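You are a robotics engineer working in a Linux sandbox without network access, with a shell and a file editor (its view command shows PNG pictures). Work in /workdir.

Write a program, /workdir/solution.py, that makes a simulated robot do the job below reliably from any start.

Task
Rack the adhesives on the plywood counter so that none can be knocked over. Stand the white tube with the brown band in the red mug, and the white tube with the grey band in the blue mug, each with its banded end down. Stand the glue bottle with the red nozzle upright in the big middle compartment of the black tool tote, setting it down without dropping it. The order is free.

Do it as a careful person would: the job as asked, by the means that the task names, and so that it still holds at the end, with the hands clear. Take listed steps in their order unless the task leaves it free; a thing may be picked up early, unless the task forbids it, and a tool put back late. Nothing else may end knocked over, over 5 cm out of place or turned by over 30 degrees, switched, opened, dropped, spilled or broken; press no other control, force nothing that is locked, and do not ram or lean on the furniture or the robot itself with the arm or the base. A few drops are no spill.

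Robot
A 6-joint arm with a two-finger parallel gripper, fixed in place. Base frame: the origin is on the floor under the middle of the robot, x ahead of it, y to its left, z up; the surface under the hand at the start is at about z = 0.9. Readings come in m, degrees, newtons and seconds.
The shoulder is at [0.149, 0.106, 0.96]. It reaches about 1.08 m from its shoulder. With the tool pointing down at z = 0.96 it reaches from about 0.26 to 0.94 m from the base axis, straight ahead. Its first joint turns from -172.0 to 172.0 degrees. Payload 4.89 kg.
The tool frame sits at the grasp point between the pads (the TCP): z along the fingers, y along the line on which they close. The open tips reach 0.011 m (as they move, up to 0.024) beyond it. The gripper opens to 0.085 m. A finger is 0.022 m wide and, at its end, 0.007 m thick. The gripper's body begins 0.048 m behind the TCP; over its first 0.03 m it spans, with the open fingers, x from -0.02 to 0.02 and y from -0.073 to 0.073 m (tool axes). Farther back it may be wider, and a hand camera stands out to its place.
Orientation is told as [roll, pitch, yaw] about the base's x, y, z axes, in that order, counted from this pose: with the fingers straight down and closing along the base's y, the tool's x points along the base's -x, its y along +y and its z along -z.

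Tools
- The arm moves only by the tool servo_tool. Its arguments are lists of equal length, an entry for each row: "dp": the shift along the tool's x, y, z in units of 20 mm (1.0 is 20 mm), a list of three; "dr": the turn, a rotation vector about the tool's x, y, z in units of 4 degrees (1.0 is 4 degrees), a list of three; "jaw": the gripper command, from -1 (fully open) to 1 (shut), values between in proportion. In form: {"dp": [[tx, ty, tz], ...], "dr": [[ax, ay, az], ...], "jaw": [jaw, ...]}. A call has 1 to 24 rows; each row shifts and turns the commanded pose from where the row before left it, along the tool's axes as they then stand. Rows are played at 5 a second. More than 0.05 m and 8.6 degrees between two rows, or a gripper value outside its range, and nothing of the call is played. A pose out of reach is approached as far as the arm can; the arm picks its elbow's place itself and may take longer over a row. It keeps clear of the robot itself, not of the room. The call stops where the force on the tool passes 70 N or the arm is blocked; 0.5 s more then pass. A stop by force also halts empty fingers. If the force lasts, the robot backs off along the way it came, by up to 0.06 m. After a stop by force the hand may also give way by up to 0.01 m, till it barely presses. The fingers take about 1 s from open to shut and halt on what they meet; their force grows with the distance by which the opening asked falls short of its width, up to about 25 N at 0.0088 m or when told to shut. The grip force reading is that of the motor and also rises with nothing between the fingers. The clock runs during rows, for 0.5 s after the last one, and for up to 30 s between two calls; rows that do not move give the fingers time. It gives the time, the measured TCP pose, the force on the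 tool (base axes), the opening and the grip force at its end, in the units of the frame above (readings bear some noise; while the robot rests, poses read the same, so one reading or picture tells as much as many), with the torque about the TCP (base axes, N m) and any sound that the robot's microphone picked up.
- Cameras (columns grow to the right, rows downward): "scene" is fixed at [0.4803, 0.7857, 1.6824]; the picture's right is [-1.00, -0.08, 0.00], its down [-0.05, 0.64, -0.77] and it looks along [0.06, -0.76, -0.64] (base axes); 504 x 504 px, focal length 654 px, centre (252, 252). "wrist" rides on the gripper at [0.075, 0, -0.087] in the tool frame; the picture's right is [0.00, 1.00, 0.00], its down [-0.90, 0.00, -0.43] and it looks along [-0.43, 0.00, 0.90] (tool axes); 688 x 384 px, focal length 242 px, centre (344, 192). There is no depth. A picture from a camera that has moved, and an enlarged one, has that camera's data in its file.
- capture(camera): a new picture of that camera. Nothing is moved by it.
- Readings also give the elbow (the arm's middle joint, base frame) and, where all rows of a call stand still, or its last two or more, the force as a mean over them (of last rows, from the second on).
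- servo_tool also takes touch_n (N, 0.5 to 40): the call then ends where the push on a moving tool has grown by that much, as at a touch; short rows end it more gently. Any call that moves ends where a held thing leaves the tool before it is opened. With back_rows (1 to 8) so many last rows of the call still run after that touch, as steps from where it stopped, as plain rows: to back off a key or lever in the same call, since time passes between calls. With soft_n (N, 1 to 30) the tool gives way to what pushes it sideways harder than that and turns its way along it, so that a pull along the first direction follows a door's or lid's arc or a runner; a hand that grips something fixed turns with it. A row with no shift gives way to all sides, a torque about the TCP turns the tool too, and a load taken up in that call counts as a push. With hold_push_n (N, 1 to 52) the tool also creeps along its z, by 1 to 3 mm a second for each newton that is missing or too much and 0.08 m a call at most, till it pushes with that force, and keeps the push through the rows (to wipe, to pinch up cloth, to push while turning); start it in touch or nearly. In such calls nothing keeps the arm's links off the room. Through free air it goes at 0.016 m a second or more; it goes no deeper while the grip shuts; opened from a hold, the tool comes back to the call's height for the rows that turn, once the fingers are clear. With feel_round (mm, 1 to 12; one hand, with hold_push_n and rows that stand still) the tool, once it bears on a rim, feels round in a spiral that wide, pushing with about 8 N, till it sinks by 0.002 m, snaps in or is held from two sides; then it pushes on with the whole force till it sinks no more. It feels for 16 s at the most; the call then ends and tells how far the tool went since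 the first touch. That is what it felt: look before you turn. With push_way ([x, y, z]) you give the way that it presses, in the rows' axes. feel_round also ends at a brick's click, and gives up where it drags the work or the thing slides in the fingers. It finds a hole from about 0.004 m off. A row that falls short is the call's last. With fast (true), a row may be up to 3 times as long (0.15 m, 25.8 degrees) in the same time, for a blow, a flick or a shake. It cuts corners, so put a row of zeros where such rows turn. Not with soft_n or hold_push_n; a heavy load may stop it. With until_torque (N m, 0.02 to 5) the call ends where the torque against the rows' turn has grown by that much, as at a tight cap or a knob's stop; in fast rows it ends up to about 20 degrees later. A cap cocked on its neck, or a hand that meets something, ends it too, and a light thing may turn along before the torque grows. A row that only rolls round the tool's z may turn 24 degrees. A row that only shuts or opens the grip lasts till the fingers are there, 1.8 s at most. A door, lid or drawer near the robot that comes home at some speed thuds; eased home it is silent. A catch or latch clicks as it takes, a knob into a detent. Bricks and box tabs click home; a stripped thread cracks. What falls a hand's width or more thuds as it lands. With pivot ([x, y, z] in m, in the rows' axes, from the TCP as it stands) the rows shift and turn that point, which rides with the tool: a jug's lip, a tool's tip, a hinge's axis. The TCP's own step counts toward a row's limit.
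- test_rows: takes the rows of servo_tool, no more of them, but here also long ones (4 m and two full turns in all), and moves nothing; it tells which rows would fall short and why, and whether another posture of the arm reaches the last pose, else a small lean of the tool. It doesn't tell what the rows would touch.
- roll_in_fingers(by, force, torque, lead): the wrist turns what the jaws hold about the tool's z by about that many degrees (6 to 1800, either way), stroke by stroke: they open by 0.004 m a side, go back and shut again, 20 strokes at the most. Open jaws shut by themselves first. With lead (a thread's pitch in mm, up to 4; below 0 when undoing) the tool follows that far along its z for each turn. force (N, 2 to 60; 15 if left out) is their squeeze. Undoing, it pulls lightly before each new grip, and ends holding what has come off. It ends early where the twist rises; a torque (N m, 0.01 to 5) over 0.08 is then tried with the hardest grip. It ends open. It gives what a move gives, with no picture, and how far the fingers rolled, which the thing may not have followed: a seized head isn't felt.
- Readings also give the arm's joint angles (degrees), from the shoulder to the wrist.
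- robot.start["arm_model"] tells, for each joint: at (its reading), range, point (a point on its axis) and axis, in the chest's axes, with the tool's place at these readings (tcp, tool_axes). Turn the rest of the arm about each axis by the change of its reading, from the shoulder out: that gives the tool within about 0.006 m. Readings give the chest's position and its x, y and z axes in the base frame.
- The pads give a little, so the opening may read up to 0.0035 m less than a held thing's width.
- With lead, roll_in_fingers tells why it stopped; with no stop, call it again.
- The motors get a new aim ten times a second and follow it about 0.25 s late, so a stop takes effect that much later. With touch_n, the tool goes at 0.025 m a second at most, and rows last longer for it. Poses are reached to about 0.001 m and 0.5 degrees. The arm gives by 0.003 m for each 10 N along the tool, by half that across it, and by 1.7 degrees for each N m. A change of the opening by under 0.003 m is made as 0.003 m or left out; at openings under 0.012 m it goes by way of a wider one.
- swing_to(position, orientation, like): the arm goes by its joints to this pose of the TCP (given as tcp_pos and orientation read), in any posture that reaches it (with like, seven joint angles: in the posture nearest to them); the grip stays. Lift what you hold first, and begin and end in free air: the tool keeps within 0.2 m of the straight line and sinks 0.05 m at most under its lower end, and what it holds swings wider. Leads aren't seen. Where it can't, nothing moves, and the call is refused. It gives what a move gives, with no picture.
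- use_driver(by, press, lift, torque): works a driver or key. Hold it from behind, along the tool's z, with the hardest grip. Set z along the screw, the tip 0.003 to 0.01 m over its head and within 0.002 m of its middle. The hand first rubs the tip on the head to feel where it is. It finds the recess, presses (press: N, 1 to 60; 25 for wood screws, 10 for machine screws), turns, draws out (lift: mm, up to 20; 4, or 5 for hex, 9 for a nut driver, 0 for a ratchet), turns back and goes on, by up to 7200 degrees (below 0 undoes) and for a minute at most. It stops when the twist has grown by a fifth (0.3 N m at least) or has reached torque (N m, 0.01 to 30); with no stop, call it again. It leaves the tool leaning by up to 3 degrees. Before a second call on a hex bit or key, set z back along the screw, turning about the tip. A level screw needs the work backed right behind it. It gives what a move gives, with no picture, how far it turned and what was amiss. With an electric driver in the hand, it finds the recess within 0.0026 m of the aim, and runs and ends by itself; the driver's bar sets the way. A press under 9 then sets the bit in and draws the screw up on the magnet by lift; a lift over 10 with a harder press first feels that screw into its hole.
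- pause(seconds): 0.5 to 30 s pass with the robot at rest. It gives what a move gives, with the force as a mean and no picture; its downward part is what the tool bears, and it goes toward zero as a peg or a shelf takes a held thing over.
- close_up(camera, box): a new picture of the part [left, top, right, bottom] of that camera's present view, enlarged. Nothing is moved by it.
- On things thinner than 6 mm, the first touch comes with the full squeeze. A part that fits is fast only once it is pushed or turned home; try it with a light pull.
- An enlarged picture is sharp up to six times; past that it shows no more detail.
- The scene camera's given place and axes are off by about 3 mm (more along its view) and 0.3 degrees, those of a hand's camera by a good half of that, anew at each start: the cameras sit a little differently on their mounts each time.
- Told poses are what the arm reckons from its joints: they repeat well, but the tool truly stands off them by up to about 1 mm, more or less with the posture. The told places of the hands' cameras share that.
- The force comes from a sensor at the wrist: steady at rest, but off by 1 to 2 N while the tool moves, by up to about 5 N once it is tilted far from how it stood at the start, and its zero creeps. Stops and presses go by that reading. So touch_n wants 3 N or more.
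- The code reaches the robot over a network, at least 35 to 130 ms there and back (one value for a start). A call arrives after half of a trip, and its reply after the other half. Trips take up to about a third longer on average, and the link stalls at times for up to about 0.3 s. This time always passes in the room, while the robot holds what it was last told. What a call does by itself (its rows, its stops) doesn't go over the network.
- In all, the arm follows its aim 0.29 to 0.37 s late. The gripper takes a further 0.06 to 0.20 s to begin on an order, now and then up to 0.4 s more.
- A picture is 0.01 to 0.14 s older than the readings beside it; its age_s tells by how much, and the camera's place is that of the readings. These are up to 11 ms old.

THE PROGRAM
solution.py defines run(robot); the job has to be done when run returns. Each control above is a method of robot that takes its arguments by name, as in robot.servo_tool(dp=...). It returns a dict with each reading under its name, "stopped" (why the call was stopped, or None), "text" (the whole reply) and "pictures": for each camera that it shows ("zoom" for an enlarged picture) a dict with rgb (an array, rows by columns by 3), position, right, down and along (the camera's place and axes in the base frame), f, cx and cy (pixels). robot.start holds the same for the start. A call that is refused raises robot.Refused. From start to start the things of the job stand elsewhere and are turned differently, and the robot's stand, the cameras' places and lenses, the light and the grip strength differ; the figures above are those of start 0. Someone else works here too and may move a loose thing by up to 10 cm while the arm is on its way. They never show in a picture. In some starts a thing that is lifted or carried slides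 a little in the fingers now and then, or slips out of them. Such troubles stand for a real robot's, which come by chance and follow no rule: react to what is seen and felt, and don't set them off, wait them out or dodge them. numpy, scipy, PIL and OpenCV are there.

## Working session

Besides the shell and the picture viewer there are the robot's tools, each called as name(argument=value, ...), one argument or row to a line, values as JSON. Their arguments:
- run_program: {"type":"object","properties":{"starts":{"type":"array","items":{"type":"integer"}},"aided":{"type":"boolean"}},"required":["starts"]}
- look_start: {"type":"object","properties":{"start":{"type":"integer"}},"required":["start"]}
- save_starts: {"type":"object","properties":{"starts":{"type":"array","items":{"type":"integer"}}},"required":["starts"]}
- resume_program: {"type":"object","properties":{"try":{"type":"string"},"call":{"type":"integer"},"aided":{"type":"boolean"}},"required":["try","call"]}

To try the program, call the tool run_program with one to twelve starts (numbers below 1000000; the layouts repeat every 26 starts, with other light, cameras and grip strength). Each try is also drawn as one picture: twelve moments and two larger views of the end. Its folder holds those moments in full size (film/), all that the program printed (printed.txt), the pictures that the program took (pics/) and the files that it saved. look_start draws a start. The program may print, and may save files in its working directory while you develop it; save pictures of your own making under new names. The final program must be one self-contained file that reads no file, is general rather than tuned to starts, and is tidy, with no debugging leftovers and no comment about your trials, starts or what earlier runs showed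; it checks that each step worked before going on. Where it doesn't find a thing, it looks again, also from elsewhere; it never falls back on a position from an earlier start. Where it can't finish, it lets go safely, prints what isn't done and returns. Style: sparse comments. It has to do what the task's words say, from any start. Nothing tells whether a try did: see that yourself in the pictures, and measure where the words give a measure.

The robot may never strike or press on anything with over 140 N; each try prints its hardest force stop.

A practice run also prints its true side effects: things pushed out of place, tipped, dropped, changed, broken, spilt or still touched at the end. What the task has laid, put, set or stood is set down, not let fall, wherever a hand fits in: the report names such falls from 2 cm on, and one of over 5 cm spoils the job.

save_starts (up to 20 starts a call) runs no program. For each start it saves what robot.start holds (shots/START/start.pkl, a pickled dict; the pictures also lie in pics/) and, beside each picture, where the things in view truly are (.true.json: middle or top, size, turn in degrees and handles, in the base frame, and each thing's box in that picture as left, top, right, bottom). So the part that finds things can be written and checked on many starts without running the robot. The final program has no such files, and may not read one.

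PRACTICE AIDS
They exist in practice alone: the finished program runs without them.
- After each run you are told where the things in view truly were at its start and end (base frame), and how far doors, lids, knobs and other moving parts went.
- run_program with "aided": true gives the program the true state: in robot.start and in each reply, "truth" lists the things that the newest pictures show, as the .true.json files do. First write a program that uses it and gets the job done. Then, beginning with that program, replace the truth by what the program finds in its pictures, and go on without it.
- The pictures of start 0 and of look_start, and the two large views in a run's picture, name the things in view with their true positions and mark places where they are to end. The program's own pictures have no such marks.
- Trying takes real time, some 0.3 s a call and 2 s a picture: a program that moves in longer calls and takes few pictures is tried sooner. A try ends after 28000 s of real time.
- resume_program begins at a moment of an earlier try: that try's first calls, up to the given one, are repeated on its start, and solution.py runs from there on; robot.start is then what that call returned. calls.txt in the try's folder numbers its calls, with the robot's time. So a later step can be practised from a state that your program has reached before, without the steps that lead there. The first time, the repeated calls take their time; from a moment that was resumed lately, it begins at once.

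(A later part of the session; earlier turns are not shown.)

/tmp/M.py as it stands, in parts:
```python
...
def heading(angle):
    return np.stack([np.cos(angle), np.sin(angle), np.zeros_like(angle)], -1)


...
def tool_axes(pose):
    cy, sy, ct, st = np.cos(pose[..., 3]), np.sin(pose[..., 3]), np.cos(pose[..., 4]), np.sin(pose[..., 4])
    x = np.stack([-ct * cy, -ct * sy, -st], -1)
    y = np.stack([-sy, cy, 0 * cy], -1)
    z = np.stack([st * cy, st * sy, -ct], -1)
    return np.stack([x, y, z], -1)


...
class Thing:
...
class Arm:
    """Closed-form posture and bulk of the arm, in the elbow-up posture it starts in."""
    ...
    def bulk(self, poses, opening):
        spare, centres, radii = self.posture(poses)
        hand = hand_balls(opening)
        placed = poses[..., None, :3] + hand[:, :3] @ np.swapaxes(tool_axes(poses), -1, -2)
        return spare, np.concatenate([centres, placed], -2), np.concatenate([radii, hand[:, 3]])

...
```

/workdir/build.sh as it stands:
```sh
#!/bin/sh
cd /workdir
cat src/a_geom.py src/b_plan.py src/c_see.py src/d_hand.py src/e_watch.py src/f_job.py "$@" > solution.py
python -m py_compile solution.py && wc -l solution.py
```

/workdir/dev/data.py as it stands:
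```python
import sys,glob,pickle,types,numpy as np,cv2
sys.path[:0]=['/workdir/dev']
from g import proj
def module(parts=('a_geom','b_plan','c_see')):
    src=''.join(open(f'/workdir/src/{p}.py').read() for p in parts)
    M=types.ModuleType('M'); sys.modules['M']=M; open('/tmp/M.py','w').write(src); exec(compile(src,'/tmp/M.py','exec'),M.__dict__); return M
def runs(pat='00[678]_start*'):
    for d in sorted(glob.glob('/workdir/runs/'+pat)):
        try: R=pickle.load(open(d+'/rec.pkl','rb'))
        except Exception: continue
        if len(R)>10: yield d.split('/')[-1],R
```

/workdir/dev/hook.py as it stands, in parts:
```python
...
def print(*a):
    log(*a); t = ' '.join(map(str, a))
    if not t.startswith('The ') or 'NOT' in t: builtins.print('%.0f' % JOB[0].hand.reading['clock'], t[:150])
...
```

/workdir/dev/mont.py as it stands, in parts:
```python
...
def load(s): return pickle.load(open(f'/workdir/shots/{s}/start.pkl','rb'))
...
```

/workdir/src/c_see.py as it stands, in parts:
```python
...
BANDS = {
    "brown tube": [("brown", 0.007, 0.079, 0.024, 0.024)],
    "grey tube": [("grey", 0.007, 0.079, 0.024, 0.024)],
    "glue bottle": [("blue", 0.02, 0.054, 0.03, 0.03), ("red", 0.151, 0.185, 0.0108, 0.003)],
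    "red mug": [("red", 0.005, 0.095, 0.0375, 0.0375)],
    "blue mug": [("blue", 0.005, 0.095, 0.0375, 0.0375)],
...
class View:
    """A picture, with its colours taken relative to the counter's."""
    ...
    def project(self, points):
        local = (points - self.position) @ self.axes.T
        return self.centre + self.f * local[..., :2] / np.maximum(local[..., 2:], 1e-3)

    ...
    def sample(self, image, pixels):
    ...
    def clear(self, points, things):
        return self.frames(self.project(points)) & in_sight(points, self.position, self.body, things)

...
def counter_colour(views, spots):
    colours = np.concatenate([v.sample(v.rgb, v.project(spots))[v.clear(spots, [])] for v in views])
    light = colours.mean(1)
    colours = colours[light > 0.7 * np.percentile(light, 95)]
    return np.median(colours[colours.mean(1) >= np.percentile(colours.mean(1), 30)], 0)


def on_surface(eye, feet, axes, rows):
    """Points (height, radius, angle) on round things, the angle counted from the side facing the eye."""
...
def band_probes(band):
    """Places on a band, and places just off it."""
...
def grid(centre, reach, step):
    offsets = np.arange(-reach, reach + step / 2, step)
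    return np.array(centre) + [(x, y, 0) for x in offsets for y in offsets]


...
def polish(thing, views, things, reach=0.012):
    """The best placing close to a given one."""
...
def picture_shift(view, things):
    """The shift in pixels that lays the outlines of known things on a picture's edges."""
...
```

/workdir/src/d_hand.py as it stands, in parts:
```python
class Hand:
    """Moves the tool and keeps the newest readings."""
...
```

View /workdir/runs/009_start21/film.png

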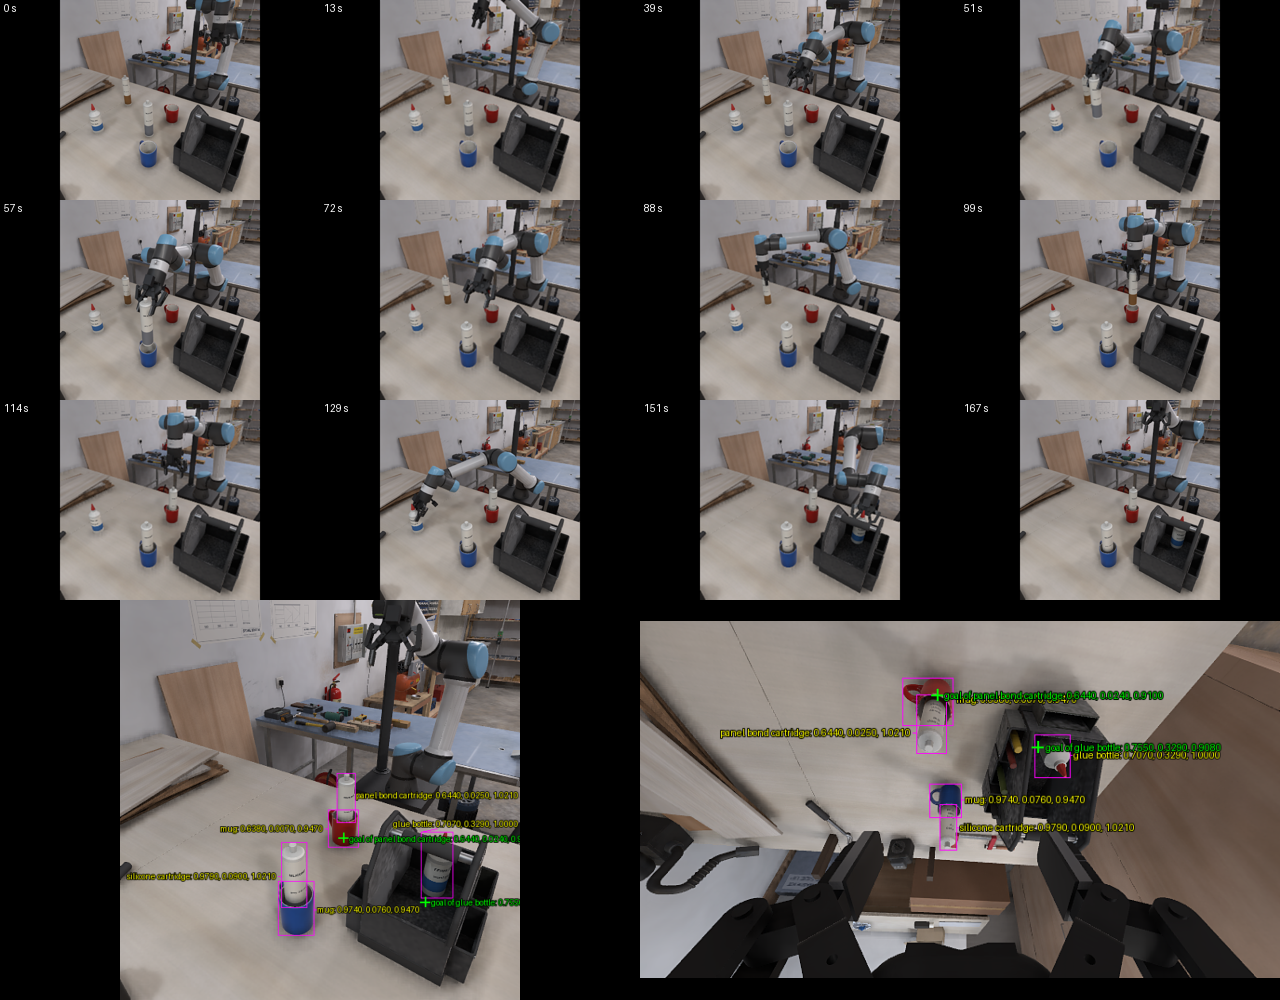

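run_program(
  starts=[22,23,24,25,104,105,106,107,108,109,110,111],
)

```text
start 22: the program ran to its end; ended at 359 s after 206 calls; force stops 0; side effects: none; picture: runs/010_start22/film.png
truly, at the start (base frame, m): panel bond cartridge middle [0.494, -0.388, 1.014], turned 98.0 degrees; mug middle [0.616, 0.114, 0.947], turned -123.0 degrees; silicone cartridge middle [0.56, -0.133, 1.014], turned -59.0 degrees; mug middle [0.726, -0.207, 0.947], turned -113.0 degrees; glue bottle middle [0.886, 0.024, 0.992], turned 7.0 degrees; tool tote top [0.705, 0.329, 0.908], turned 0.0 degrees
truly, at the end (base frame, m): panel bond cartridge middle [0.625, 0.128, 1.021], turned -177.0 degrees; mug middle [0.616, 0.114, 0.947], turned -123.0 degrees; silicone cartridge middle [0.56, -0.133, 1.014], turned -58.0 degrees; mug middle [0.726, -0.207, 0.947], turned -113.0 degrees; glue bottle middle [0.657, 0.33, 1.0], turned 6.0 degrees; tool tote top [0.705, 0.329, 0.908], turned 0.0 degrees
42 MOVED 0.046 grey tube [0.097  0.2576 0.948 ] lying 67
159 Trouble: the grip missed the grey tube
176 Trouble: the grip missed the grey tube
194 Trouble: the grip missed the grey tube
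212 Trouble: the grip missed the grey tube
228 Trouble: the grip missed the grey tube
245 Trouble: the grip missed the grey tube
261 Trouble: the grip missed the grey tube
278 Trouble: the grip missed the grey tube
294 Trouble: the grip missed the grey tube
312 Trouble: the grip missed the grey tube
329 Trouble: the grip missed the grey tube
346 Trouble: the grip missed the grey tube
359 The grey tube is NOT in the blue mug.

start 23: the program ran to its end; ended at 539 s after 438 calls; force stops 0; side effects: none; picture: runs/010_start23/film.png
truly, at the start (base frame, m): panel bond cartridge middle [0.687, -0.241, 1.014], turned 26.0 degrees; mug middle [0.579, -0.231, 0.947], turned 6.0 degrees; silicone cartridge middle [0.586, -0.372, 1.014], turned 9.0 degrees; mug middle [0.618, -0.031, 0.947], turned 69.0 degrees; glue bottle middle [0.732, 0.049, 0.992], turned -4.0 degrees; tool tote top [0.655, 0.279, 0.908], turned 0.0 degrees
truly, at the end (base frame, m): panel bond cartridge middle [0.56, -0.235, 1.021], turned 22.0 degrees; mug middle [0.579, -0.231, 0.947], turned 6.0 degrees; silicone cartridge middle [0.586, -0.372, 1.014], turned 9.0 degrees; mug middle [0.618, -0.031, 0.947], turned 69.0 degrees; glue bottle middle [0.605, 0.275, 1.0], turned -18.0 degrees; tool tote top [0.655, 0.279, 0.908], turned 0.0 degrees
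135 lookout grey tube
142 lookout grey tube
148 lookout grey tube
155 lookout grey tube
162 lookout grey tube
165 Trouble: the grey tube doesn't stay put
169 lookout grey tube
176 lookout grey tube
183 lookout grey tube
190 lookout grey tube
197 lookout grey tube
200 Trouble: the grey tube doesn't stay put
204 lookout grey tube
211 lookout grey tube
217 lookout grey tube
224 lookout grey tube
230 lookout grey tube
233 Trouble: the grey tube doesn't stay put
237 lookout grey tube
243 lookout grey tube
250 lookout grey tube
256 lookout grey tube
262 lookout grey tube
266 Trouble: the grey tube doesn't stay put
269 lookout grey tube
276 lookout grey tube
282 lookout grey tube
289 lookout grey tube
297 lookout grey tube
300 Trouble: the grey tube doesn't stay put
304 lookout grey tube
311 lookout grey tube
318 lookout grey tube
324 lookout grey tube
330 lookout grey tube
333 Trouble: the grey tube doesn't stay put
337 lookout grey tube
343 lookout grey tube
350 lookout grey tube
357 lookout grey tube
364 lookout grey tube
367 Trouble: the grey tube doesn't stay put
370 lookout grey tube
377 lookout grey tube
383 lookout grey tube
390 lookout grey tube
396 lookout grey tube
399 Trouble: the grey tube doesn't stay put
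403 lookout grey tube
409 lookout grey tube
415 lookout grey tube
422 lookout grey tube
428 lookout grey tube
432 Trouble: the grey tube doesn't stay put
435 lookout grey tube
442 lookout grey tube
448 lookout grey tube
455 lookout grey tube
461 lookout grey tube
464 Trouble: the grey tube doesn't stay put
468 lookout grey tube
475 lookout grey tube
481 lookout grey tube
488 lookout grey tube
494 lookout grey tube
498 Trouble: the grey tube doesn't stay put
502 lookout grey tube
509 lookout grey tube
515 lookout grey tube
523 lookout grey tube
531 lookout grey tube
534 Trouble: the grey tube doesn't stay put
539 The grey tube is NOT in the blue mug.

start 24: the program ran to its end; ended at 164 s after 89 calls; force stops 0; side effects: none; picture: runs/010_start24/film.png
truly, at the start (base frame, m): panel bond cartridge middle [0.386, -0.069, 1.014], turned 136.0 degrees; mug middle [0.559, 0.032, 0.947], turned -174.0 degrees; silicone cartridge middle [0.872, -0.276, 1.014], turned -38.0 degrees; mug middle [0.797, 0.017, 0.947], turned 29.0 degrees; glue bottle middle [0.868, -0.185, 0.992], turned 58.0 degrees; tool tote top [0.705, 0.279, 0.908], turned 0.0 degrees; nut driver middle [0.63, 0.169, 0.983], turned 0.0 degrees; nut driver middle [0.67, 0.169, 0.987], turned 0.0 degrees; nut driver middle [0.75, 0.169, 0.991], turned 0.0 degrees; tool tote middle [0.725, 0.279, 1.042], turned 0.0 degrees; nut driver middle [0.845, 0.169, 0.995], turned 0.0 degrees
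truly, at the end (base frame, m): panel bond cartridge middle [0.577, 0.035, 1.021], turned 151.0 degrees; mug middle [0.559, 0.032, 0.947], turned -174.0 degrees; silicone cartridge middle [0.782, 0.011, 1.021], turned -8.0 degrees; mug middle [0.797, 0.017, 0.947], turned 29.0 degrees; glue bottle middle [0.654, 0.277, 1.0], turned 71.0 degrees; tool tote top [0.705, 0.279, 0.908], turned 0.0 degrees
98 SLID grey tube [ 2.7621 -0.     -1.4141] lean 21.2

start 25: the program ran to its end; ended at 168 s after 92 calls; force stops 0; side effects: none; picture: runs/010_start25/film.png
truly, at the start (base frame, m): panel bond cartridge middle [0.435, -0.4, 1.014], turned 172.0 degrees; mug middle [0.639, -0.047, 0.947], turned -157.0 degrees; silicone cartridge middle [0.672, -0.215, 1.014], turned -131.0 degrees; mug middle [0.87, 0.003, 0.947], turned 161.0 degrees; glue bottle middle [0.869, -0.168, 0.992], turned -157.0 degrees; tool tote top [0.705, 0.279, 0.908], turned 0.0 degrees
truly, at the end (base frame, m): panel bond cartridge middle [0.656, -0.042, 1.021], turned -145.0 degrees; mug middle [0.639, -0.047, 0.947], turned -157.0 degrees; silicone cartridge middle [0.885, -0.003, 1.021], turned -111.0 degrees; mug middle [0.87, 0.003, 0.947], turned 161.0 degrees; glue bottle middle [0.657, 0.28, 1.0], turned -145.0 degrees; tool tote top [0.705, 0.279, 0.908], turned 0.0 degrees

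start 104: the program ran to its end; ended at 80 s after 34 calls; force stops 0; side effects: none; picture: runs/010_start104/film.png
truly, at the start (base frame, m): panel bond cartridge middle [0.514, -0.104, 1.014], turned 76.0 degrees; mug middle [0.341, -0.086, 0.947], turned -152.0 degrees; silicone cartridge middle [0.549, -0.207, 1.014], turned -28.0 degrees; mug middle [0.581, 0.153, 0.947], turned -51.0 degrees; glue bottle middle [0.763, -0.203, 0.992], turned -4.0 degrees; tool tote top [0.655, 0.379, 0.908], turned 0.0 degrees
truly, at the end (base frame, m): panel bond cartridge middle [0.514, -0.104, 1.014], turned 76.0 degrees; mug middle [0.341, -0.086, 0.947], turned -152.0 degrees; silicone cartridge middle [0.549, -0.207, 1.014], turned -28.0 degrees; mug middle [0.581, 0.153, 0.947], turned -51.0 degrees; glue bottle middle [0.763, -0.203, 0.992], turned -4.0 degrees; tool tote top [0.655, 0.379, 0.908], turned 0.0 degrees
56 Trouble: the grip missed the grey tube
70 lookout grey tube
76 Trouble: the grey tube isn't where it was
80 ^
Refused: row 1 steps farther than a row can; nothing moved

start 105: the program ran to its end; ended at 174 s after 94 calls; force stops 0; side effects: none; picture: runs/010_start105/film.png
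truly, at the start (base frame, m): panel bond cartridge middle [0.521, -0.184, 1.014], turned -99.0 degrees; mug middle [0.61, 0.014, 0.947], turned 174.0 degrees; silicone cartridge middle [0.649, -0.326, 1.014], turned -29.0 degrees; mug middle [0.818, 0.127, 0.947], turned -137.0 degrees; glue bottle middle [0.966, 0.167, 0.992], turned -46.0 degrees; nut driver middle [0.68, 0.269, 0.983], turned 0.0 degrees
truly, at the end (base frame, m): panel bond cartridge middle [0.628, 0.011, 1.021], turned -76.0 degrees; mug middle [0.61, 0.014, 0.947], turned 174.0 degrees; silicone cartridge middle [0.833, 0.139, 1.021], turned 10.0 degrees; mug middle [0.818, 0.127, 0.947], turned -137.0 degrees; glue bottle middle [0.708, 0.379, 1.0], turned -97.0 degrees
truly, parts that move: first clamp jaw slides from 0 (shut) to 70 (open) mm: 0 at the start, 0 to 0 on the way, 0 at the end; first clamp pad slides from 0 (shut) to 12 (open) mm: 0 at the start, 0 to 0 on the way, 0 at the end
154 SLID grey tube [ 2.7868  0.     -2.8075] lean 11.3

start 106: the program ran to its end; ended at 180 s after 96 calls; force stops 0; side effects: none; picture: runs/010_start106/film.png
truly, at the start (base frame, m): panel bond cartridge middle [0.339, -0.216, 1.014], turned -26.0 degrees; mug middle [0.385, 0.33, 0.947], turned 77.0 degrees; silicone cartridge middle [0.591, 0.194, 1.014], turned -128.0 degrees; mug middle [0.492, -0.019, 0.947], turned -115.0 degrees; glue bottle middle [1.083, 0.01, 0.992], turned 87.0 degrees
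truly, at the end (base frame, m): panel bond cartridge middle [0.383, 0.314, 1.021], turned 56.0 degrees; mug middle [0.385, 0.33, 0.947], turned 77.0 degrees; silicone cartridge middle [0.505, -0.003, 1.021], turned -148.0 degrees; mug middle [0.492, -0.019, 0.947], turned -115.0 degrees; glue bottle middle [0.609, 0.48, 1.0], turned 87.0 degrees
161 SLID grey tube [ 3.3615 -0.     -3.4331] lean 1.2

start 107: the program ran to its end; ended at 392 s after 219 calls; force stops 0; side effects: none; picture: runs/010_start107/film.png
truly, at the start (base frame, m): panel bond cartridge middle [0.694, -0.079, 1.014], turned -47.0 degrees; mug middle [0.362, -0.14, 0.947], turned 87.0 degrees; silicone cartridge middle [0.489, -0.18, 1.014], turned -45.0 degrees; mug middle [0.876, 0.075, 0.947], turned -25.0 degrees; glue bottle middle [1.124, 0.035, 0.992], turned -131.0 degrees; tool tote top [0.705, 0.329, 0.908], turned 0.0 degrees
truly, at the end (base frame, m): panel bond cartridge middle [0.361, -0.161, 1.021], turned -68.0 degrees; mug middle [0.362, -0.14, 0.947], turned 87.0 degrees; silicone cartridge middle [0.489, -0.18, 1.014], turned -44.0 degrees; mug middle [0.876, 0.075, 0.947], turned -25.0 degrees; glue bottle middle [0.658, 0.329, 1.0], turned -143.0 degrees; tool tote top [0.705, 0.329, 0.908], turned 0.0 degrees
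truly, parts that move: first clamp jaw slides from 0 (shut) to 70 (open) mm: 0 at the start, 0 to 0 on the way, 0 at the end; first clamp pad slides from 0 (shut) to 12 (open) mm: 0 at the start, 0 to 0 on the way, 0 at the end; first clamp handle turns from 0 (shut) to 1080 (open) degrees: 0 at the start, 0 to 0 on the way, 0 at the end
54 MOVED 0.012 tote [0.7198 0.3219 0.9   ] yaw 1.9
135 MOVED 0.015 tote [0.7285 0.3288 0.9   ] yaw -0.1
173 MOVED 0.020 grey tube [0.0738 0.2303 0.924 ] lying 90
178 MOVED 0.019 grey tube [0.0718 0.229  0.924 ] lying 100
182 MOVED 0.009 grey tube [0.0731 0.2272 0.924 ] lying 96
191 Trouble: the grip missed the grey tube
208 Trouble: the grip missed the grey tube
226 Trouble: the grip missed the grey tube
243 Trouble: the grip missed the grey tube
261 Trouble: the grip missed the grey tube
278 Trouble: the grip missed the grey tube
296 Trouble: the grip missed the grey tube
314 Trouble: the grip missed the grey tube
331 Trouble: the grip missed the grey tube
349 Trouble: the grip missed the grey tube
358 MOVED 0.008 grey tube [0.0753 0.2245 0.924 ] lying 94
366 Trouble: the grip missed the grey tube
384 Trouble: the grip missed the grey tube
392 ^
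Refused: row 1 steps farther than a row can; nothing moved

start 108: the program ran to its end; ended at 157 s after 93 calls; force stops 0; side effects: none; picture: runs/010_start108/film.png
truly, at the start (base frame, m): panel bond cartridge middle [0.632, -0.038, 1.014], turned -162.0 degrees; mug middle [0.399, -0.104, 0.947], turned -122.0 degrees; silicone cartridge middle [0.522, -0.301, 1.014], turned 120.0 degrees; mug middle [0.719, -0.177, 0.947], turned 98.0 degrees; glue bottle middle [0.759, 0.034, 0.992], turned 94.0 degrees; nut driver middle [0.58, 0.219, 0.983], turned 0.0 degrees; nut driver middle [0.62, 0.219, 0.987], turned 0.0 degrees; nut driver middle [0.7, 0.219, 0.991], turned 0.0 degrees
truly, at the end (base frame, m): panel bond cartridge middle [0.408, -0.088, 1.021], turned -174.0 degrees; mug middle [0.399, -0.104, 0.947], turned -122.0 degrees; silicone cartridge middle [0.726, -0.196, 1.021], turned 137.0 degrees; mug middle [0.719, -0.177, 0.947], turned 98.0 degrees; glue bottle middle [0.606, 0.325, 1.0], turned 111.0 degrees; tool tote top [0.655, 0.329, 0.908], turned 0.0 degrees
94 SLID grey tube [ 3.1561  0.     -1.0816] lean 1.1

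start 109: the program ran to its end; ended at 169 s after 92 calls; force stops 0; side effects: none; picture: runs/010_start109/film.png
truly, at the start (base frame, m): panel bond cartridge middle [0.47, -0.253, 1.014], turned -116.0 degrees; mug middle [0.459, -0.082, 0.947], turned 138.0 degrees; silicone cartridge middle [0.759, 0.022, 1.014], turned -136.0 degrees; mug middle [0.895, -0.073, 0.947], turned 125.0 degrees; glue bottle middle [1.03, -0.193, 0.992], turned -154.0 degrees; tool tote top [0.805, 0.329, 0.908], turned 0.0 degrees
truly, at the end (base frame, m): panel bond cartridge middle [0.472, -0.094, 1.021], turned -97.0 degrees; mug middle [0.459, -0.082, 0.947], turned 138.0 degrees; silicone cartridge middle [0.902, -0.088, 1.021], turned -143.0 degrees; mug middle [0.895, -0.073, 0.947], turned 125.0 degrees; glue bottle middle [0.755, 0.329, 1.0], turned -143.0 degrees; tool tote top [0.805, 0.329, 0.908], turned 0.0 degrees

start 110: the program ran to its end; ended at 177 s after 98 calls; force stops 0; side effects: none; picture: runs/010_start110/film.png
truly, at the start (base frame, m): panel bond cartridge middle [0.622, -0.183, 1.014], turned -88.0 degrees; mug middle [0.517, -0.011, 0.947], turned -85.0 degrees; silicone cartridge middle [0.988, -0.12, 1.014], turned -84.0 degrees; mug middle [0.804, 0.002, 0.947], turned 159.0 degrees; glue bottle middle [0.991, -0.05, 0.992], turned 3.0 degrees
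truly, at the end (base frame, m): panel bond cartridge middle [0.514, 0.007, 1.021], turned -69.0 degrees; mug middle [0.517, -0.011, 0.947], turned -85.0 degrees; silicone cartridge middle [0.819, 0.001, 1.021], turned -36.0 degrees; mug middle [0.804, 0.002, 0.947], turned 159.0 degrees; glue bottle middle [0.755, 0.279, 1.0], turned -24.0 degrees
94 lookout blue mug
102 SLID grey tube [-0.0838 -0.     -4.8959] lean 40.8

start 111: the program ran to its end; ended at 171 s after 94 calls; force stops 0; side effects: none; picture: runs/010_start111/film.png
truly, at the start (base frame, m): panel bond cartridge middle [0.466, -0.341, 1.014], turned -154.0 degrees; mug middle [0.486, 0.152, 0.947], turned 60.0 degrees; silicone cartridge middle [0.753, -0.347, 1.014], turned -66.0 degrees; mug middle [0.634, -0.119, 0.947], turned 0.0 degrees; glue bottle middle [0.946, 0.1, 0.992], turned 0.0 degrees
truly, at the end (base frame, m): panel bond cartridge middle [0.477, 0.137, 1.021], turned -96.0 degrees; mug middle [0.486, 0.152, 0.947], turned 60.0 degrees; silicone cartridge middle [0.621, -0.12, 1.021], turned -52.0 degrees; mug middle [0.634, -0.119, 0.947], turned 0.0 degrees; glue bottle middle [0.709, 0.33, 1.0], turned -16.0 degrees
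truly, parts that move: first clamp jaw slides from 0 (shut) to 70 (open) mm: 0 at the start, 0 to 0 on the way, 0 at the end
152 SLID grey tube [ 3.232 -0.    -2.388] lean 11.3
```

```bash
cd /workdir && for s in 22 23 104 107; do echo == $s; grep -n "survey grey\|grey tube" runs/010_start$s/log.txt | head -8 | cut -c1-140; done
cat > dev/rec.py <<'EOF'
from data import *
from mont import load
M=module(('a_geom','b_plan','c_see','d_hand','e_watch','f_job')); A=M.Arm(load(0))
np.set_printoptions(precision=3,suppress=True,linewidth=170)
def rec(run): return pickle.load(open(glob.glob('/workdir/runs/'+run)[0]+'/rec.pkl','rb'))
def world(r): return {n:M.Thing(n,*w) for n,w in r['world'].items()}
def views(r,R=None):
    wh=r['white'] or R[-1]['white']
    return [M.View(p,c,A.bulk(r['pose'],r['width'])[1:],wh[c],r['shift']*(c=='scene')) for c,p in r['pics'].items()]
def pair(v,key='grey',s=1):
    a=(np.clip(v.rgb*0.7,0,1)*255).astype(np.uint8)[...,::-1]; b=np.repeat((v.maps[key]*255).astype(np.uint8)[...,None],3,2)
    return np.hstack([a,b])
EOF
cd dev && python - <<'EOF'
from rec import *
rows=[]
R=rec('010_start22'); rows.append(pair(views(R[2],R)[0]))
R=rec('010_start23'); k=[i for i,r in enumerate(R) if r['t']>130][0]; print(k,R[k]['pose'],R[k]['white']); rows.append(pair(views(R[k],R)[0]))
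R=rec('010_start104'); rows.append(pair(views(R[2],R)[0]))
cv2.imwrite('a.png',np.vstack(rows))
EOF
```

```text
== 22
10:  18.0   survey grey tube [0.0694 0.2571 0.924 ] lying 73
14:  41.9 MOVED 0.046 grey tube [0.097  0.2576 0.948 ] lying 67
54: 150.4     follow True 0.0037 grey tube [0.0971 0.2577 0.948 ] lying 69
56: 154.9     follow None 0.0000 grey tube [0.0971 0.2577 0.948 ] lying 69
58: 157.0     follow None 0.0000 grey tube [0.0971 0.2577 0.948 ] lying 69
60: 159.1 Trouble: the grip missed the grey tube
64: 167.4     follow True 0.0011 grey tube [0.0973 0.2576 0.948 ] lying 70
66: 171.7     follow None 0.0000 grey tube [0.0973 0.2576 0.948 ] lying 70
== 23
10:  18.9   survey grey tube [ 0.5837 -0.376   0.9   ]
51: 134.8     follow False 0.0000 grey tube [ 0.5837 -0.376   0.9   ]
52: 134.8 lookout grey tube
54: 138.0     follow True 0.0016 grey tube [ 0.5837 -0.3743  0.9   ]
56: 141.5     follow False 0.0000 grey tube [ 0.5837 -0.3743  0.9   ]
57: 141.5 lookout grey tube
59: 144.8     follow True 0.0004 grey tube [ 0.5839 -0.374   0.9   ]
61: 148.2     follow False 0.0000 grey tube [ 0.5839 -0.374   0.9   ]
== 104
10:  17.0   survey grey tube [0.0861 0.2676 0.924 ] lying 56
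13:  45.8     follow True 0.0056 grey tube [0.0852 0.269  0.924 ] lying 54
15:  51.0     follow None 0.0000 grey tube [0.0852 0.269  0.924 ] lying 54
17:  53.1     follow None 0.0000 grey tube [0.0852 0.269  0.924 ] lying 54
19:  55.5 Trouble: the grip missed the grey tube
23:  69.5     follow None 0.0000 grey tube [0.0852 0.269  0.924 ] lying 54
24:  69.5 lookout grey tube
26:  75.5     follow False 0.0000 grey tube [0.0852 0.269  0.924 ] lying 54
== 107
10:  22.4   survey grey tube [0.074 0.233 0.924] lying 81
60: 172.8 MOVED 0.020 grey tube [0.0738 0.2303 0.924 ] lying 90
62: 177.5 MOVED 0.019 grey tube [0.0718 0.229  0.924 ] lying 100
64: 182.1 MOVED 0.009 grey tube [0.0731 0.2272 0.924 ] lying 96
66: 186.4     follow None 0.0000 grey tube [0.0731 0.2272 0.924 ] lying 96
68: 188.6     follow None 0.0000 grey tube [0.0731 0.2272 0.924 ] lying 96
70: 190.8 Trouble: the grip missed the grey tube
74: 199.2     follow True 0.0017 grey tube [0.0731 0.2269 0.924 ] lying 97
17 [ 0.583 -0.376  1.204 -0.623 -0.   ] {'wrist': array([201.707, 190.772, 180.369]), 'scene': array([193.247, 186.773, 179.598])}
```

View /workdir/dev/a.png

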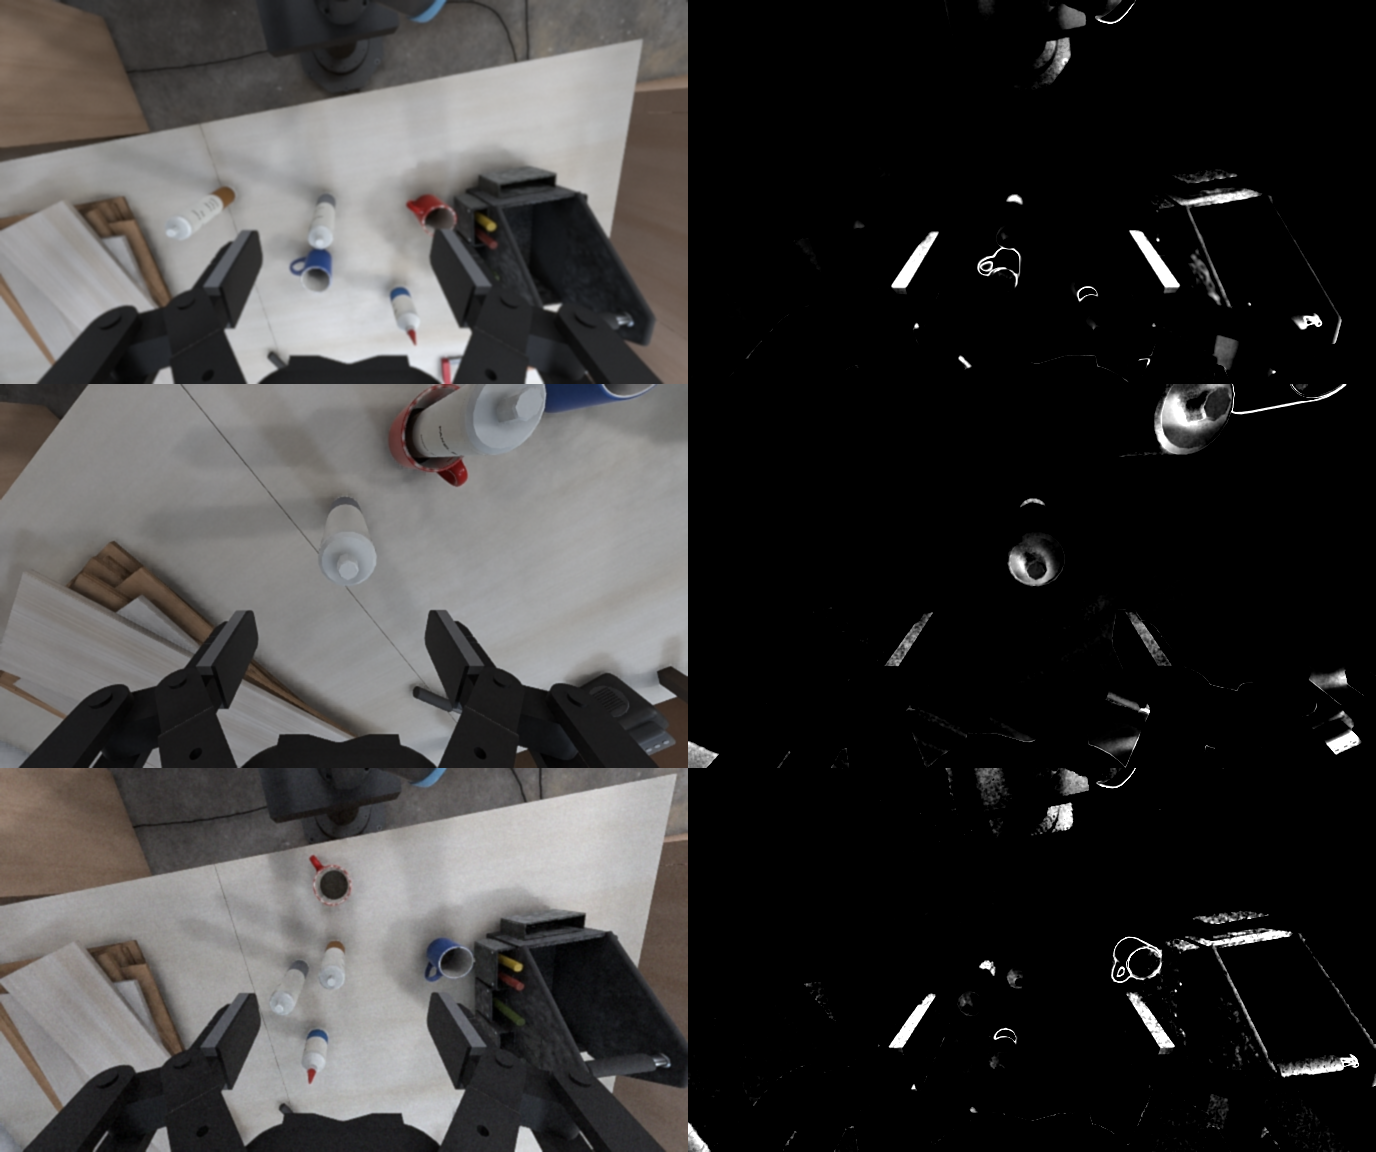

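```bash
cd /workdir/dev && cat > expo.py <<'EOF'
from rec import *
np.set_printoptions(precision=2,suppress=True,linewidth=200)
spots=M.grid([0.65,-0.05,0.9],0.33,0.015)
for d in sorted(glob.glob('/workdir/runs/010_*'))[:12]:
    R=rec(d.split('/')[-1]); out={'wrist':[],'scene':[]}; fin={'wrist':[]}
    for r in R[:23]:
        for v in views(r,R):
            c=v.sample(v.rgb,v.project(spots))[v.clear(spots,list(world(r).values()))]
            out[v.camera].append(np.percentile(c.mean(1),70) if len(c)>20 else 0)
            if v.camera=='wrist': fin['wrist'].append(v.rgb.mean())
    print(d[-8:],np.array(out['wrist']),'\n   mean ',np.array(fin['wrist']),'\n   scene',np.array(out['scene']))
EOF
python expo.py
```

```text
start104 [0.96 1.04 0.98 1.03 0.99 0.92 0.94 0.   1.   0.96] 
   mean  [0.6  0.62 0.6  0.69 0.59 0.48 0.46 0.41 0.53 0.53] 
   scene [1.   0.98 0.99 1.   0.97]
start105 [0.97 0.94 1.05 0.9  1.05 0.86 0.94 0.84 0.79 0.91 0.   1.   0.91 1.06 0.96 0.87 0.88 1.04 1.1  1.11 1.1  0.96 1.03] 
   mean  [0.62 0.63 0.62 0.59 0.61 0.5  0.58 0.55 0.51 0.52 0.35 0.7  0.65 0.76 0.69 0.63 0.66 0.76 0.81 0.8  0.78 0.54 0.55] 
   scene [0.98 0.98 0.96 0.94 0.96 0.95 0.99 0.99 0.98 0.97 0.99 0.99 0.95 0.95]
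start106 [0.88 1.09 0.99 1.04 0.99 0.   0.   0.   0.   1.05 0.44 0.93 1.05 0.91 0.95 0.97 0.95 1.01 1.02 0.9  1.04 0.95 0.85] 
   mean  [0.57 0.69 0.63 0.73 0.6  0.76 0.77 0.76 0.69 0.55 0.34 0.6  0.68 0.58 0.6  0.64 0.66 0.71 0.7  0.62 0.71 0.67 0.64] 
   scene [1.   1.   0.98 0.97 0.96 1.03 1.   1.   0.98 0.97 1.   0.98 1.02 1.01]
start107 [1.02 1.   0.91 1.02 1.01 0.99 1.02 0.93 0.91 0.92 0.88 1.05 0.94 0.   0.   0.   0.   1.04 1.07 0.   0.99 1.02 0.  ] 
   mean  [0.65 0.65 0.56 0.69 0.6  0.68 0.72 0.64 0.64 0.67 0.64 0.65 0.62 0.76 0.77 0.7  0.69 0.55 0.57 0.35 0.49 0.5  0.46] 
   scene [1.   0.99 1.   1.   0.99 1.   1.   0.97 0.94 1.   1.   1.   0.99 1.   1.  ]
start108 [0.99 0.96 1.05 0.99 1.02 0.96 0.91 0.84 0.86 0.96 0.94 0.96 0.99 0.97 0.93 1.01 1.   0.96 0.94 0.92 1.   0.94 0.65] 
   mean  [0.65 0.61 0.67 0.68 0.64 0.62 0.6  0.58 0.59 0.67 0.7  0.72 0.76 0.76 0.72 0.74 0.76 0.59 0.59 0.59 0.64 0.52 0.38] 
   scene [0.98 0.99 1.09 1.03 1.05 1.02 1.02 1.02 1.03 1.02 0.97 0.94 1.04 1.  ]
start109 [1.03 1.02 0.98 0.97 0.97 0.9  0.93 0.85 0.85 0.84 0.   1.02 1.05 1.05 1.03 1.01 0.95 1.03 0.95 1.02 0.91 0.99 1.04] 
   mean  [0.66 0.71 0.59 0.66 0.6  0.7  0.77 0.77 0.76 0.55 0.39 0.69 0.71 0.7  0.68 0.64 0.62 0.64 0.58 0.64 0.56 0.71 0.78] 
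   scene [0.99 0.98 0.96 0.96 0.97 0.99 0.99 0.98 1.   0.99 1.   0.98 0.98 0.98]
start110 [1.02 0.93 0.96 0.96 1.05 0.88 0.94 0.89 0.9  1.   0.96 1.01 0.99 0.93 0.99 0.88 0.93 0.93 0.98 0.94 0.89 1.   0.83] 
   mean  [0.63 0.61 0.58 0.62 0.63 0.61 0.69 0.68 0.68 0.7  0.72 0.78 0.76 0.69 0.73 0.55 0.55 0.54 0.65 0.62 0.6  0.67 0.54] 
   scene [0.98 0.97 0.99 0.98 1.   0.98 0.97 0.95 0.99 0.99 0.95 0.97 0.94 0.98]
start111 [1.02 0.97 1.   0.94 1.03 1.13 1.08 1.02 0.92 1.   0.   1.1  1.01 1.02 0.98 1.11 0.96 1.07 1.05 1.1  0.98 1.04 0.93] 
   mean  [0.67 0.65 0.63 0.64 0.64 0.61 0.61 0.6  0.53 0.57 0.37 0.75 0.69 0.71 0.68 0.84 0.77 0.79 0.79 0.82 0.73 0.71 0.69] 
   scene [0.98 0.97 0.98 0.97 0.97 0.98 1.01 1.01 1.   0.99 0.99 0.99 1.   0.99]
_start22 [0.95 1.02 1.04 0.97 0.91 1.02 1.11 1.09 0.99 0.97 1.12 0.   0.98 1.02 0.94 1.   1.09 1.01 1.04 0.91 0.   0.96 0.96] 
   mean  [0.6  0.68 0.62 0.67 0.56 0.67 0.73 0.76 0.72 0.7  0.6  0.37 0.67 0.71 0.66 0.7  0.75 0.75 0.56 0.45 0.44 0.51 0.48] 
   scene [0.99 0.98 0.99 0.98 0.97 0.98 1.   1.01 1.01 0.99 0.98 1.   1.  ]
_start23 [1.01 0.98 0.97 0.93 1.01 1.   1.01 0.9  0.93 0.98 0.95 1.12 0.98 0.86 0.97 0.95 0.39 0.89 0.97 1.   0.99 0.95 0.95] 
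   mean  [0.6  0.59 0.58 0.6  0.6  0.69 0.71 0.63 0.65 0.68 0.68 0.56 0.48 0.42 0.46 0.48 0.3  0.63 0.67 0.71 0.68 0.68 0.66] 
   scene [0.97 0.96 1.   0.99 1.   1.   0.98 0.97 1.02 1.03 1.   1.01 1.   1.   1.   1.  ]
_start24 [0.98 1.03 1.02 0.94 0.98 1.09 1.03 0.97 1.09 0.99 0.99 1.   1.01 1.01 1.01 0.93 1.03 1.02 1.02 1.07 1.   1.08 0.  ] 
   mean  [0.61 0.66 0.62 0.64 0.6  0.7  0.68 0.66 0.73 0.69 0.69 0.74 0.75 0.75 0.75 0.55 0.56 0.74 0.75 0.78 0.72 0.55 0.35] 
   scene [0.98 0.97 1.   0.99 1.   1.   0.99 0.99 0.99 0.99 0.99 0.99 1.01 1.02]
_start25 [1.03 0.91 1.   0.99 0.97 1.06 0.99 1.06 0.94 1.03 1.05 1.06 1.   1.08 1.06 1.07 0.   1.11 1.06 1.13 1.04 1.04 0.93] 
   mean  [0.68 0.64 0.63 0.7  0.6  0.76 0.73 0.79 0.69 0.71 0.7  0.76 0.69 0.72 0.7  0.58 0.4  0.75 0.73 0.79 0.73 0.66 0.6 ] 
   scene [0.99 0.98 0.99 0.99 0.98 0.98 0.97 0.96 1.02 1.02 1.01 1.01 0.99 0.99]
```

```bash
cd /workdir/dev && cat >> rec.py <<'EOF'
def aided():
    for name,R in runs():
        spots=M.grid([0.65,-0.05,0.9],0.33,0.015)
        wh={c:M.counter_colour([M.View(r['pics'][c],c,A.bulk(r['pose'],r['width'])[1:]) for r in R[:3]],spots) for c in('wrist','scene')}
        T=[M.Thing(n,w[0],w[1],w[2]) for n,w in R[3]['world'].items()]; sh=np.zeros(2)
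        for k in range(2): sh=sh+M.picture_shift(M.View(R[1]['pics']['scene'],'scene',A.bulk(R[1]['pose'],R[1]['width'])[1:],wh['scene'],sh),T)
        done=set()
        for r in R:
            if r['tag'].startswith('after'): done.add(r['tag'][6:]); r['load']=None
            r.update(white=wh,shift=sh,racked=set(done))
        for r in R[:3]: r['world']=R[3]['world']
        yield name,R
def unaided(pat='0*'):
    for d in sorted(glob.glob('/workdir/runs/'+pat)):
        if d.split('/')[-1]<'009': continue
        R=rec(d.split('/')[-1])
        for r in R[:5]: r.update(world=R[5]['world'],white=R[5]['white'],shift=R[5]['shift'])
        yield d.split('/')[-1],R
def everything():
    yield from aided(); yield from unaided()
EOF
cat > grey.py <<'EOF'
from rec import *
np.set_printoptions(precision=2,suppress=True,linewidth=200)
n='grey tube'; rows=[]
for name,R in everything():
    for k,r in enumerate(R[:24]):
        W=world(r); t=W.get(n)
        if t is None or not t.upright or n in r['racked'] or r['load'] and r['load'][0]==n: continue
        o=[x for x in W.values() if x is not t]
        for v in views(r,R):
            p,s,w=M.polish(t,[v],o,0.003)
            if w<0.6: continue
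            ins,out=M.band_probes(M.BANDS[n][0])
            px=v.project(M.on_surface(v.position,p.foot,p.axis,ins)); c=np.median(v.sample(v.rgb,px),0); l=c.mean()
            wp=v.project(M.on_surface(v.position,p.foot,p.axis,[(h,.02,0) for h in np.linspace(.1,.195,4)]))
            po=v.project(M.on_surface(v.position,p.foot,p.axis,out))
            ring=v.sample(v.rgb,v.project(p.foot+0.06*M.heading(np.arange(12)*.52))).mean(1)
            rows.append((s,name,k,v.camera,np.r_[w,l,(c[2]-c[0])/l,v.sample(v.maps['grey'],px).mean(),v.sample(v.maps['grey'],po).mean(),np.median(v.sample(v.rgb,wp).mean(1)),v.sample(v.maps['pale'],wp).mean(),np.median(ring)]))
rows.sort(key=lambda r:r[0])
print('w light blue in out body pale ring')
for r in rows[:25]: print('%.2f'%r[0],*r[1:])
for c in('wrist','scene'):
    X=np.array([np.r_[r[0],r[4],r[4][1]/r[4][7]] for r in rows if r[3]==c]); print(c,len(X)); print(np.percentile(X,[0,2,10,50,90,98,100],axis=0))
EOF
python grey.py
```

```text
w light blue in out body pale ring
0.23 010_start23 21 wrist [0.74 0.49 0.   0.26 0.   0.78 1.   0.8 ]
0.23 010_start23 17 wrist [0.77 0.46 0.01 0.26 0.   0.74 1.   0.75]
0.24 010_start23 23 wrist [0.74 0.49 0.01 0.27 0.   0.79 1.   0.78]
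0.27 010_start23 19 wrist [0.74 0.5  0.04 0.31 0.   0.83 1.   0.84]
0.30 008_start18 5 wrist [0.78 0.39 0.09 0.66 0.   0.18 0.   0.63]
0.34 007_start3 2 wrist [0.88 0.4  0.04 0.43 0.01 0.68 0.87 0.8 ]
0.35 006_start0 3 wrist [0.79 0.51 0.03 0.39 0.   0.84 1.   0.85]
0.37 008_start2 8 wrist [0.84 0.32 0.08 0.39 0.03 0.79 0.76 0.65]
0.37 008_start19 8 wrist [0.77 0.56 0.03 0.42 0.   0.98 1.   0.94]
0.38 009_start20 5 wrist [0.7  0.46 0.01 0.48 0.   0.68 0.87 0.83]
0.39 009_start20 6 wrist [1.   0.45 0.07 0.48 0.   0.68 0.87 0.84]
0.41 010_start106 17 wrist [0.74 0.52 0.05 0.47 0.   0.87 1.   0.81]
0.43 010_start110 5 wrist [0.97 0.38 0.1  0.8  0.07 0.66 0.59 0.51]
0.44 008_start12 8 wrist [0.82 0.58 0.06 0.5  0.   0.98 1.   0.92]
0.44 008_start2 8 scene [0.96 0.35 0.1  0.48 0.   0.97 1.   0.63]
0.49 007_start3 7 wrist [1.   0.55 0.1  0.54 0.   0.78 1.   0.93]
0.50 007_start8 3 wrist [1.   0.47 0.08 0.93 0.01 0.45 0.5  0.81]
0.51 009_start20 8 wrist [1.   0.44 0.07 0.68 0.   0.67 0.78 0.86]
0.51 008_start2 14 wrist [0.82 0.46 0.08 0.58 0.   0.84 1.   0.74]
0.52 010_start110 6 wrist [1.   0.4  0.08 0.87 0.11 0.14 0.   0.52]
0.53 010_start110 13 wrist [0.66 0.36 0.12 0.58 0.14 0.7  0.74 0.76]
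0.53 007_start4 8 wrist [0.79 0.52 0.08 0.59 0.   0.84 1.   0.87]
0.54 006_start0 1 wrist [1.   0.44 0.07 0.59 0.   0.82 1.   0.81]
0.54 010_start110 2 wrist [1.   0.46 0.11 1.   0.01 0.56 0.5  0.72]
0.55 008_start10 3 wrist [0.77 0.59 0.09 0.62 0.   0.93 1.   0.98]
wrist 260
[[0.23 0.6  0.32 0.   0.26 0.   0.12 0.   0.37 0.47]
 [0.34 0.68 0.4  0.03 0.4  0.   0.14 0.   0.53 0.49]
 [0.57 0.78 0.43 0.07 0.65 0.   0.68 0.75 0.74 0.54]
 [0.86 1.   0.52 0.1  0.95 0.   0.93 1.   0.87 0.61]
 [0.91 1.   0.6  0.13 1.   0.08 1.06 1.   0.96 0.67]
 [0.91 1.   0.64 0.15 1.   0.25 1.12 1.   1.   0.82]
 [0.91 1.   0.69 0.17 1.   0.35 1.17 1.   1.03 1.26]]
scene 212
[[0.44 0.6  0.35 0.07 0.42 0.   0.43 0.08 0.63 0.55]
 [0.6  0.6  0.45 0.09 0.6  0.   0.85 0.95 0.68 0.58]
 [0.85 0.6  0.51 0.1  0.75 0.   0.96 1.   0.75 0.6 ]
 [0.91 1.   0.56 0.13 1.   0.   1.04 1.   0.86 0.65]
 [0.91 1.   0.6  0.15 1.   0.01 1.12 1.   0.93 0.71]
 [0.91 1.   0.64 0.16 1.   0.02 1.14 1.   0.96 0.82]
 [0.91 1.   0.72 0.17 1.   0.27 1.15 1.   0.98 0.83]]
```

```bash
cd /workdir && tail -n 42 runs/010_start104/log.txt | cut -c1-150 | grep -v "\^\^"; tail -n 4 runs/010_start104/calls.txt | cut -c1-400;  grep -v "\^\^" runs/010_start107/log.txt | tail -n 22 | cut -c1-150
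```

```text
  69.5 lookout grey tube
  75.5   shot 9 ['wrist', 'scene'] [0.134  0.3349 1.1673] [ 51.4 -12.8]
  75.5     follow False 0.0000 grey tube [0.0852 0.269  0.924 ] lying 54
  75.5 Trouble: the grey tube isn't where it was
  80.2 ^
Refused: row 1 steps farther than a row can; nothing moved

  80.2 Traceback (most recent call last):
  File "solution.py", line 1348, in run
    try: _run(robot)
  File "solution.py", line 1296, in run
    job.work()
  File "solution.py", line 1278, in work
    self.survey()
  File "solution.py", line 1113, in survey
    self.travel(self.station(*station))
  File "solution.py", line 1106, in travel
    self.glide(pose)
  File "solution.py", line 1099, in glide
    self.moved(self.hand.glide(goal, step))
  File "solution.py", line 911, in glide
    why = self.play(a + (b - a) * share)
  File "solution.py", line 1314, in g
    r = f(self, *a, **k); after(self, a, r, pre, ld); return r
  File "solution.py", line 896, in play
    self.reading = self.robot.servo_tool(dp=dp, dr=dr, jaw=[self.jaw] * len(dp), **options)
Refused: row 1 steps farther than a row can; nothing moved

30 75.6 s capture
31 75.7 s capture
32 79.2 s servo_tool
33 80.2 s servo_tool
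  File "solution.py", line 1348, in run
    try: _run(robot)
  File "solution.py", line 1296, in run
    job.work()
  File "solution.py", line 1291, in work
    self.travel(self.station(*STATIONS[0][1]))
  File "solution.py", line 1106, in travel
    self.glide(pose)
  File "solution.py", line 1099, in glide
    self.moved(self.hand.glide(goal, step))
  File "solution.py", line 911, in glide
    why = self.play(a + (b - a) * share)
  File "solution.py", line 1314, in g
    r = f(self, *a, **k); after(self, a, r, pre, ld); return r
  File "solution.py", line 896, in play
    self.reading = self.robot.servo_tool(dp=dp, dr=dr, jaw=[self.jaw] * len(dp), **options)
Refused: row 1 steps farther than a row can; nothing moved
```

```bash
cd /workdir && sed -n 20,34p runs/010_start104/calls.txt; cat > dev/probe.py <<'EOF'


def run(robot):
    np.set_printoptions(precision=3, suppress=True, linewidth=170)
    print(robot.start['text'][:700])
    H = Hand(robot); A = Arm(robot.start) if 'arm_model' in robot.start else None
    def test(poses):
        at, axes, dp, dr = H.pose[:3], H.axes, [], []
        for pose in poses:
            to = tool_axes(pose)
            dp.append(((pose[:3] - at) @ axes / 0.02).tolist())
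            dr.append((Rotation.from_matrix(axes.T @ to).as_rotvec(degrees=True) / 4).tolist())
            at, axes = pose[:3], to
        return robot.test_rows(dp=dp, dr=dr, jaw=[-1] * len(dp))
    r = test([np.array([0.42, 0.21, 1.42, 0.5, 0])]); print(list(r), r['text'])
    r = test([np.array([0.1, 0.25, 1.24, 1.5, 0])]); print({k: v for k, v in r.items() if k not in robot.start}, r['text'])
EOF
./build.sh dev/probe.py
```

```text
20 53.1 s servo_tool
21 53.2 s capture
22 55.5 s servo_tool
23 57.7 s servo_tool
24 60.3 s servo_tool
25 61.2 s servo_tool
26 69.5 s servo_tool
27 69.6 s capture
28 69.7 s capture
29 75.5 s servo_tool
30 75.6 s capture
31 75.7 s capture
32 79.2 s servo_tool
33 80.2 s servo_tool
1314 solution.py
```

resume_program(
  try="010_start104",
  call=29,
)

```text
start 104: the program ran to its end; ended at 76 s after 2 calls; force stops 0; side effects: none; picture: runs/011_start104/film.png
truly, at the start (base frame, m): panel bond cartridge middle [0.514, -0.104, 1.014], turned 76.0 degrees; mug middle [0.341, -0.086, 0.947], turned -152.0 degrees; silicone cartridge middle [0.549, -0.207, 1.014], turned -28.0 degrees; mug middle [0.581, 0.153, 0.947], turned -51.0 degrees; glue bottle middle [0.763, -0.203, 0.992], turned -4.0 degrees; tool tote top [0.655, 0.379, 0.908], turned 0.0 degrees
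truly, at the end (base frame, m): panel bond cartridge middle [0.514, -0.104, 1.014], turned 76.0 degrees; mug middle [0.341, -0.086, 0.947], turned -152.0 degrees; silicone cartridge middle [0.549, -0.207, 1.014], turned -28.0 degrees; mug middle [0.581, 0.153, 0.947], turned -51.0 degrees; glue bottle middle [0.763, -0.203, 0.992], turned -4.0 degrees; tool tote top [0.655, 0.379, 0.908], turned 0.0 degrees
clock: 75.5
tcp_pos: [0.1339, 0.3346, 1.1672]
orientation: [-0.1, 12.8, 51.4]
wrist_force: [1.2, 0.3, -0.3]
ft_torque: [-0.06, 0.16, -0.03]
grip_width: 0.0851
grasp_force: 0.0
joint angles: [54.1, -16.0, 0.0, 97.6, 68.8, 89.5, 2.7]
elbow: [-0.0139, -0.0908, 1.3689]
out of reach, approached as far as the arm can: row 9 (row 9: the arm would meet the robot's body; short by 0.024 m and 2.0 degrees)
joints allow a turn about the tool's z of: [170.0, -170.0]
chest position: [-0.0, -0.0001, 0.9599]
chest axes: [[1.0, 0.0, 0.0], [0.0, 1.0, 0.0], [0.0, 0.0, 1.0]]
['stopped', 'text', 'would fall short', 'pictures'] would fall short: row 1 (row 1: the arm would meet the robot's body; short by 0.399 m and 26.0 degrees; another posture of the arm reaches the last pose)
{'would fall short': "row 1 (row 1: the arm would meet the robot's body; short by 0.117 m and 36.0 degrees; another posture of the arm reaches the last pose)"} would fall short: row 1 (row 1: the arm would meet the robot's body; short by 0.117 m and 36.0 degrees; another posture of the arm reaches the last pose)
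```

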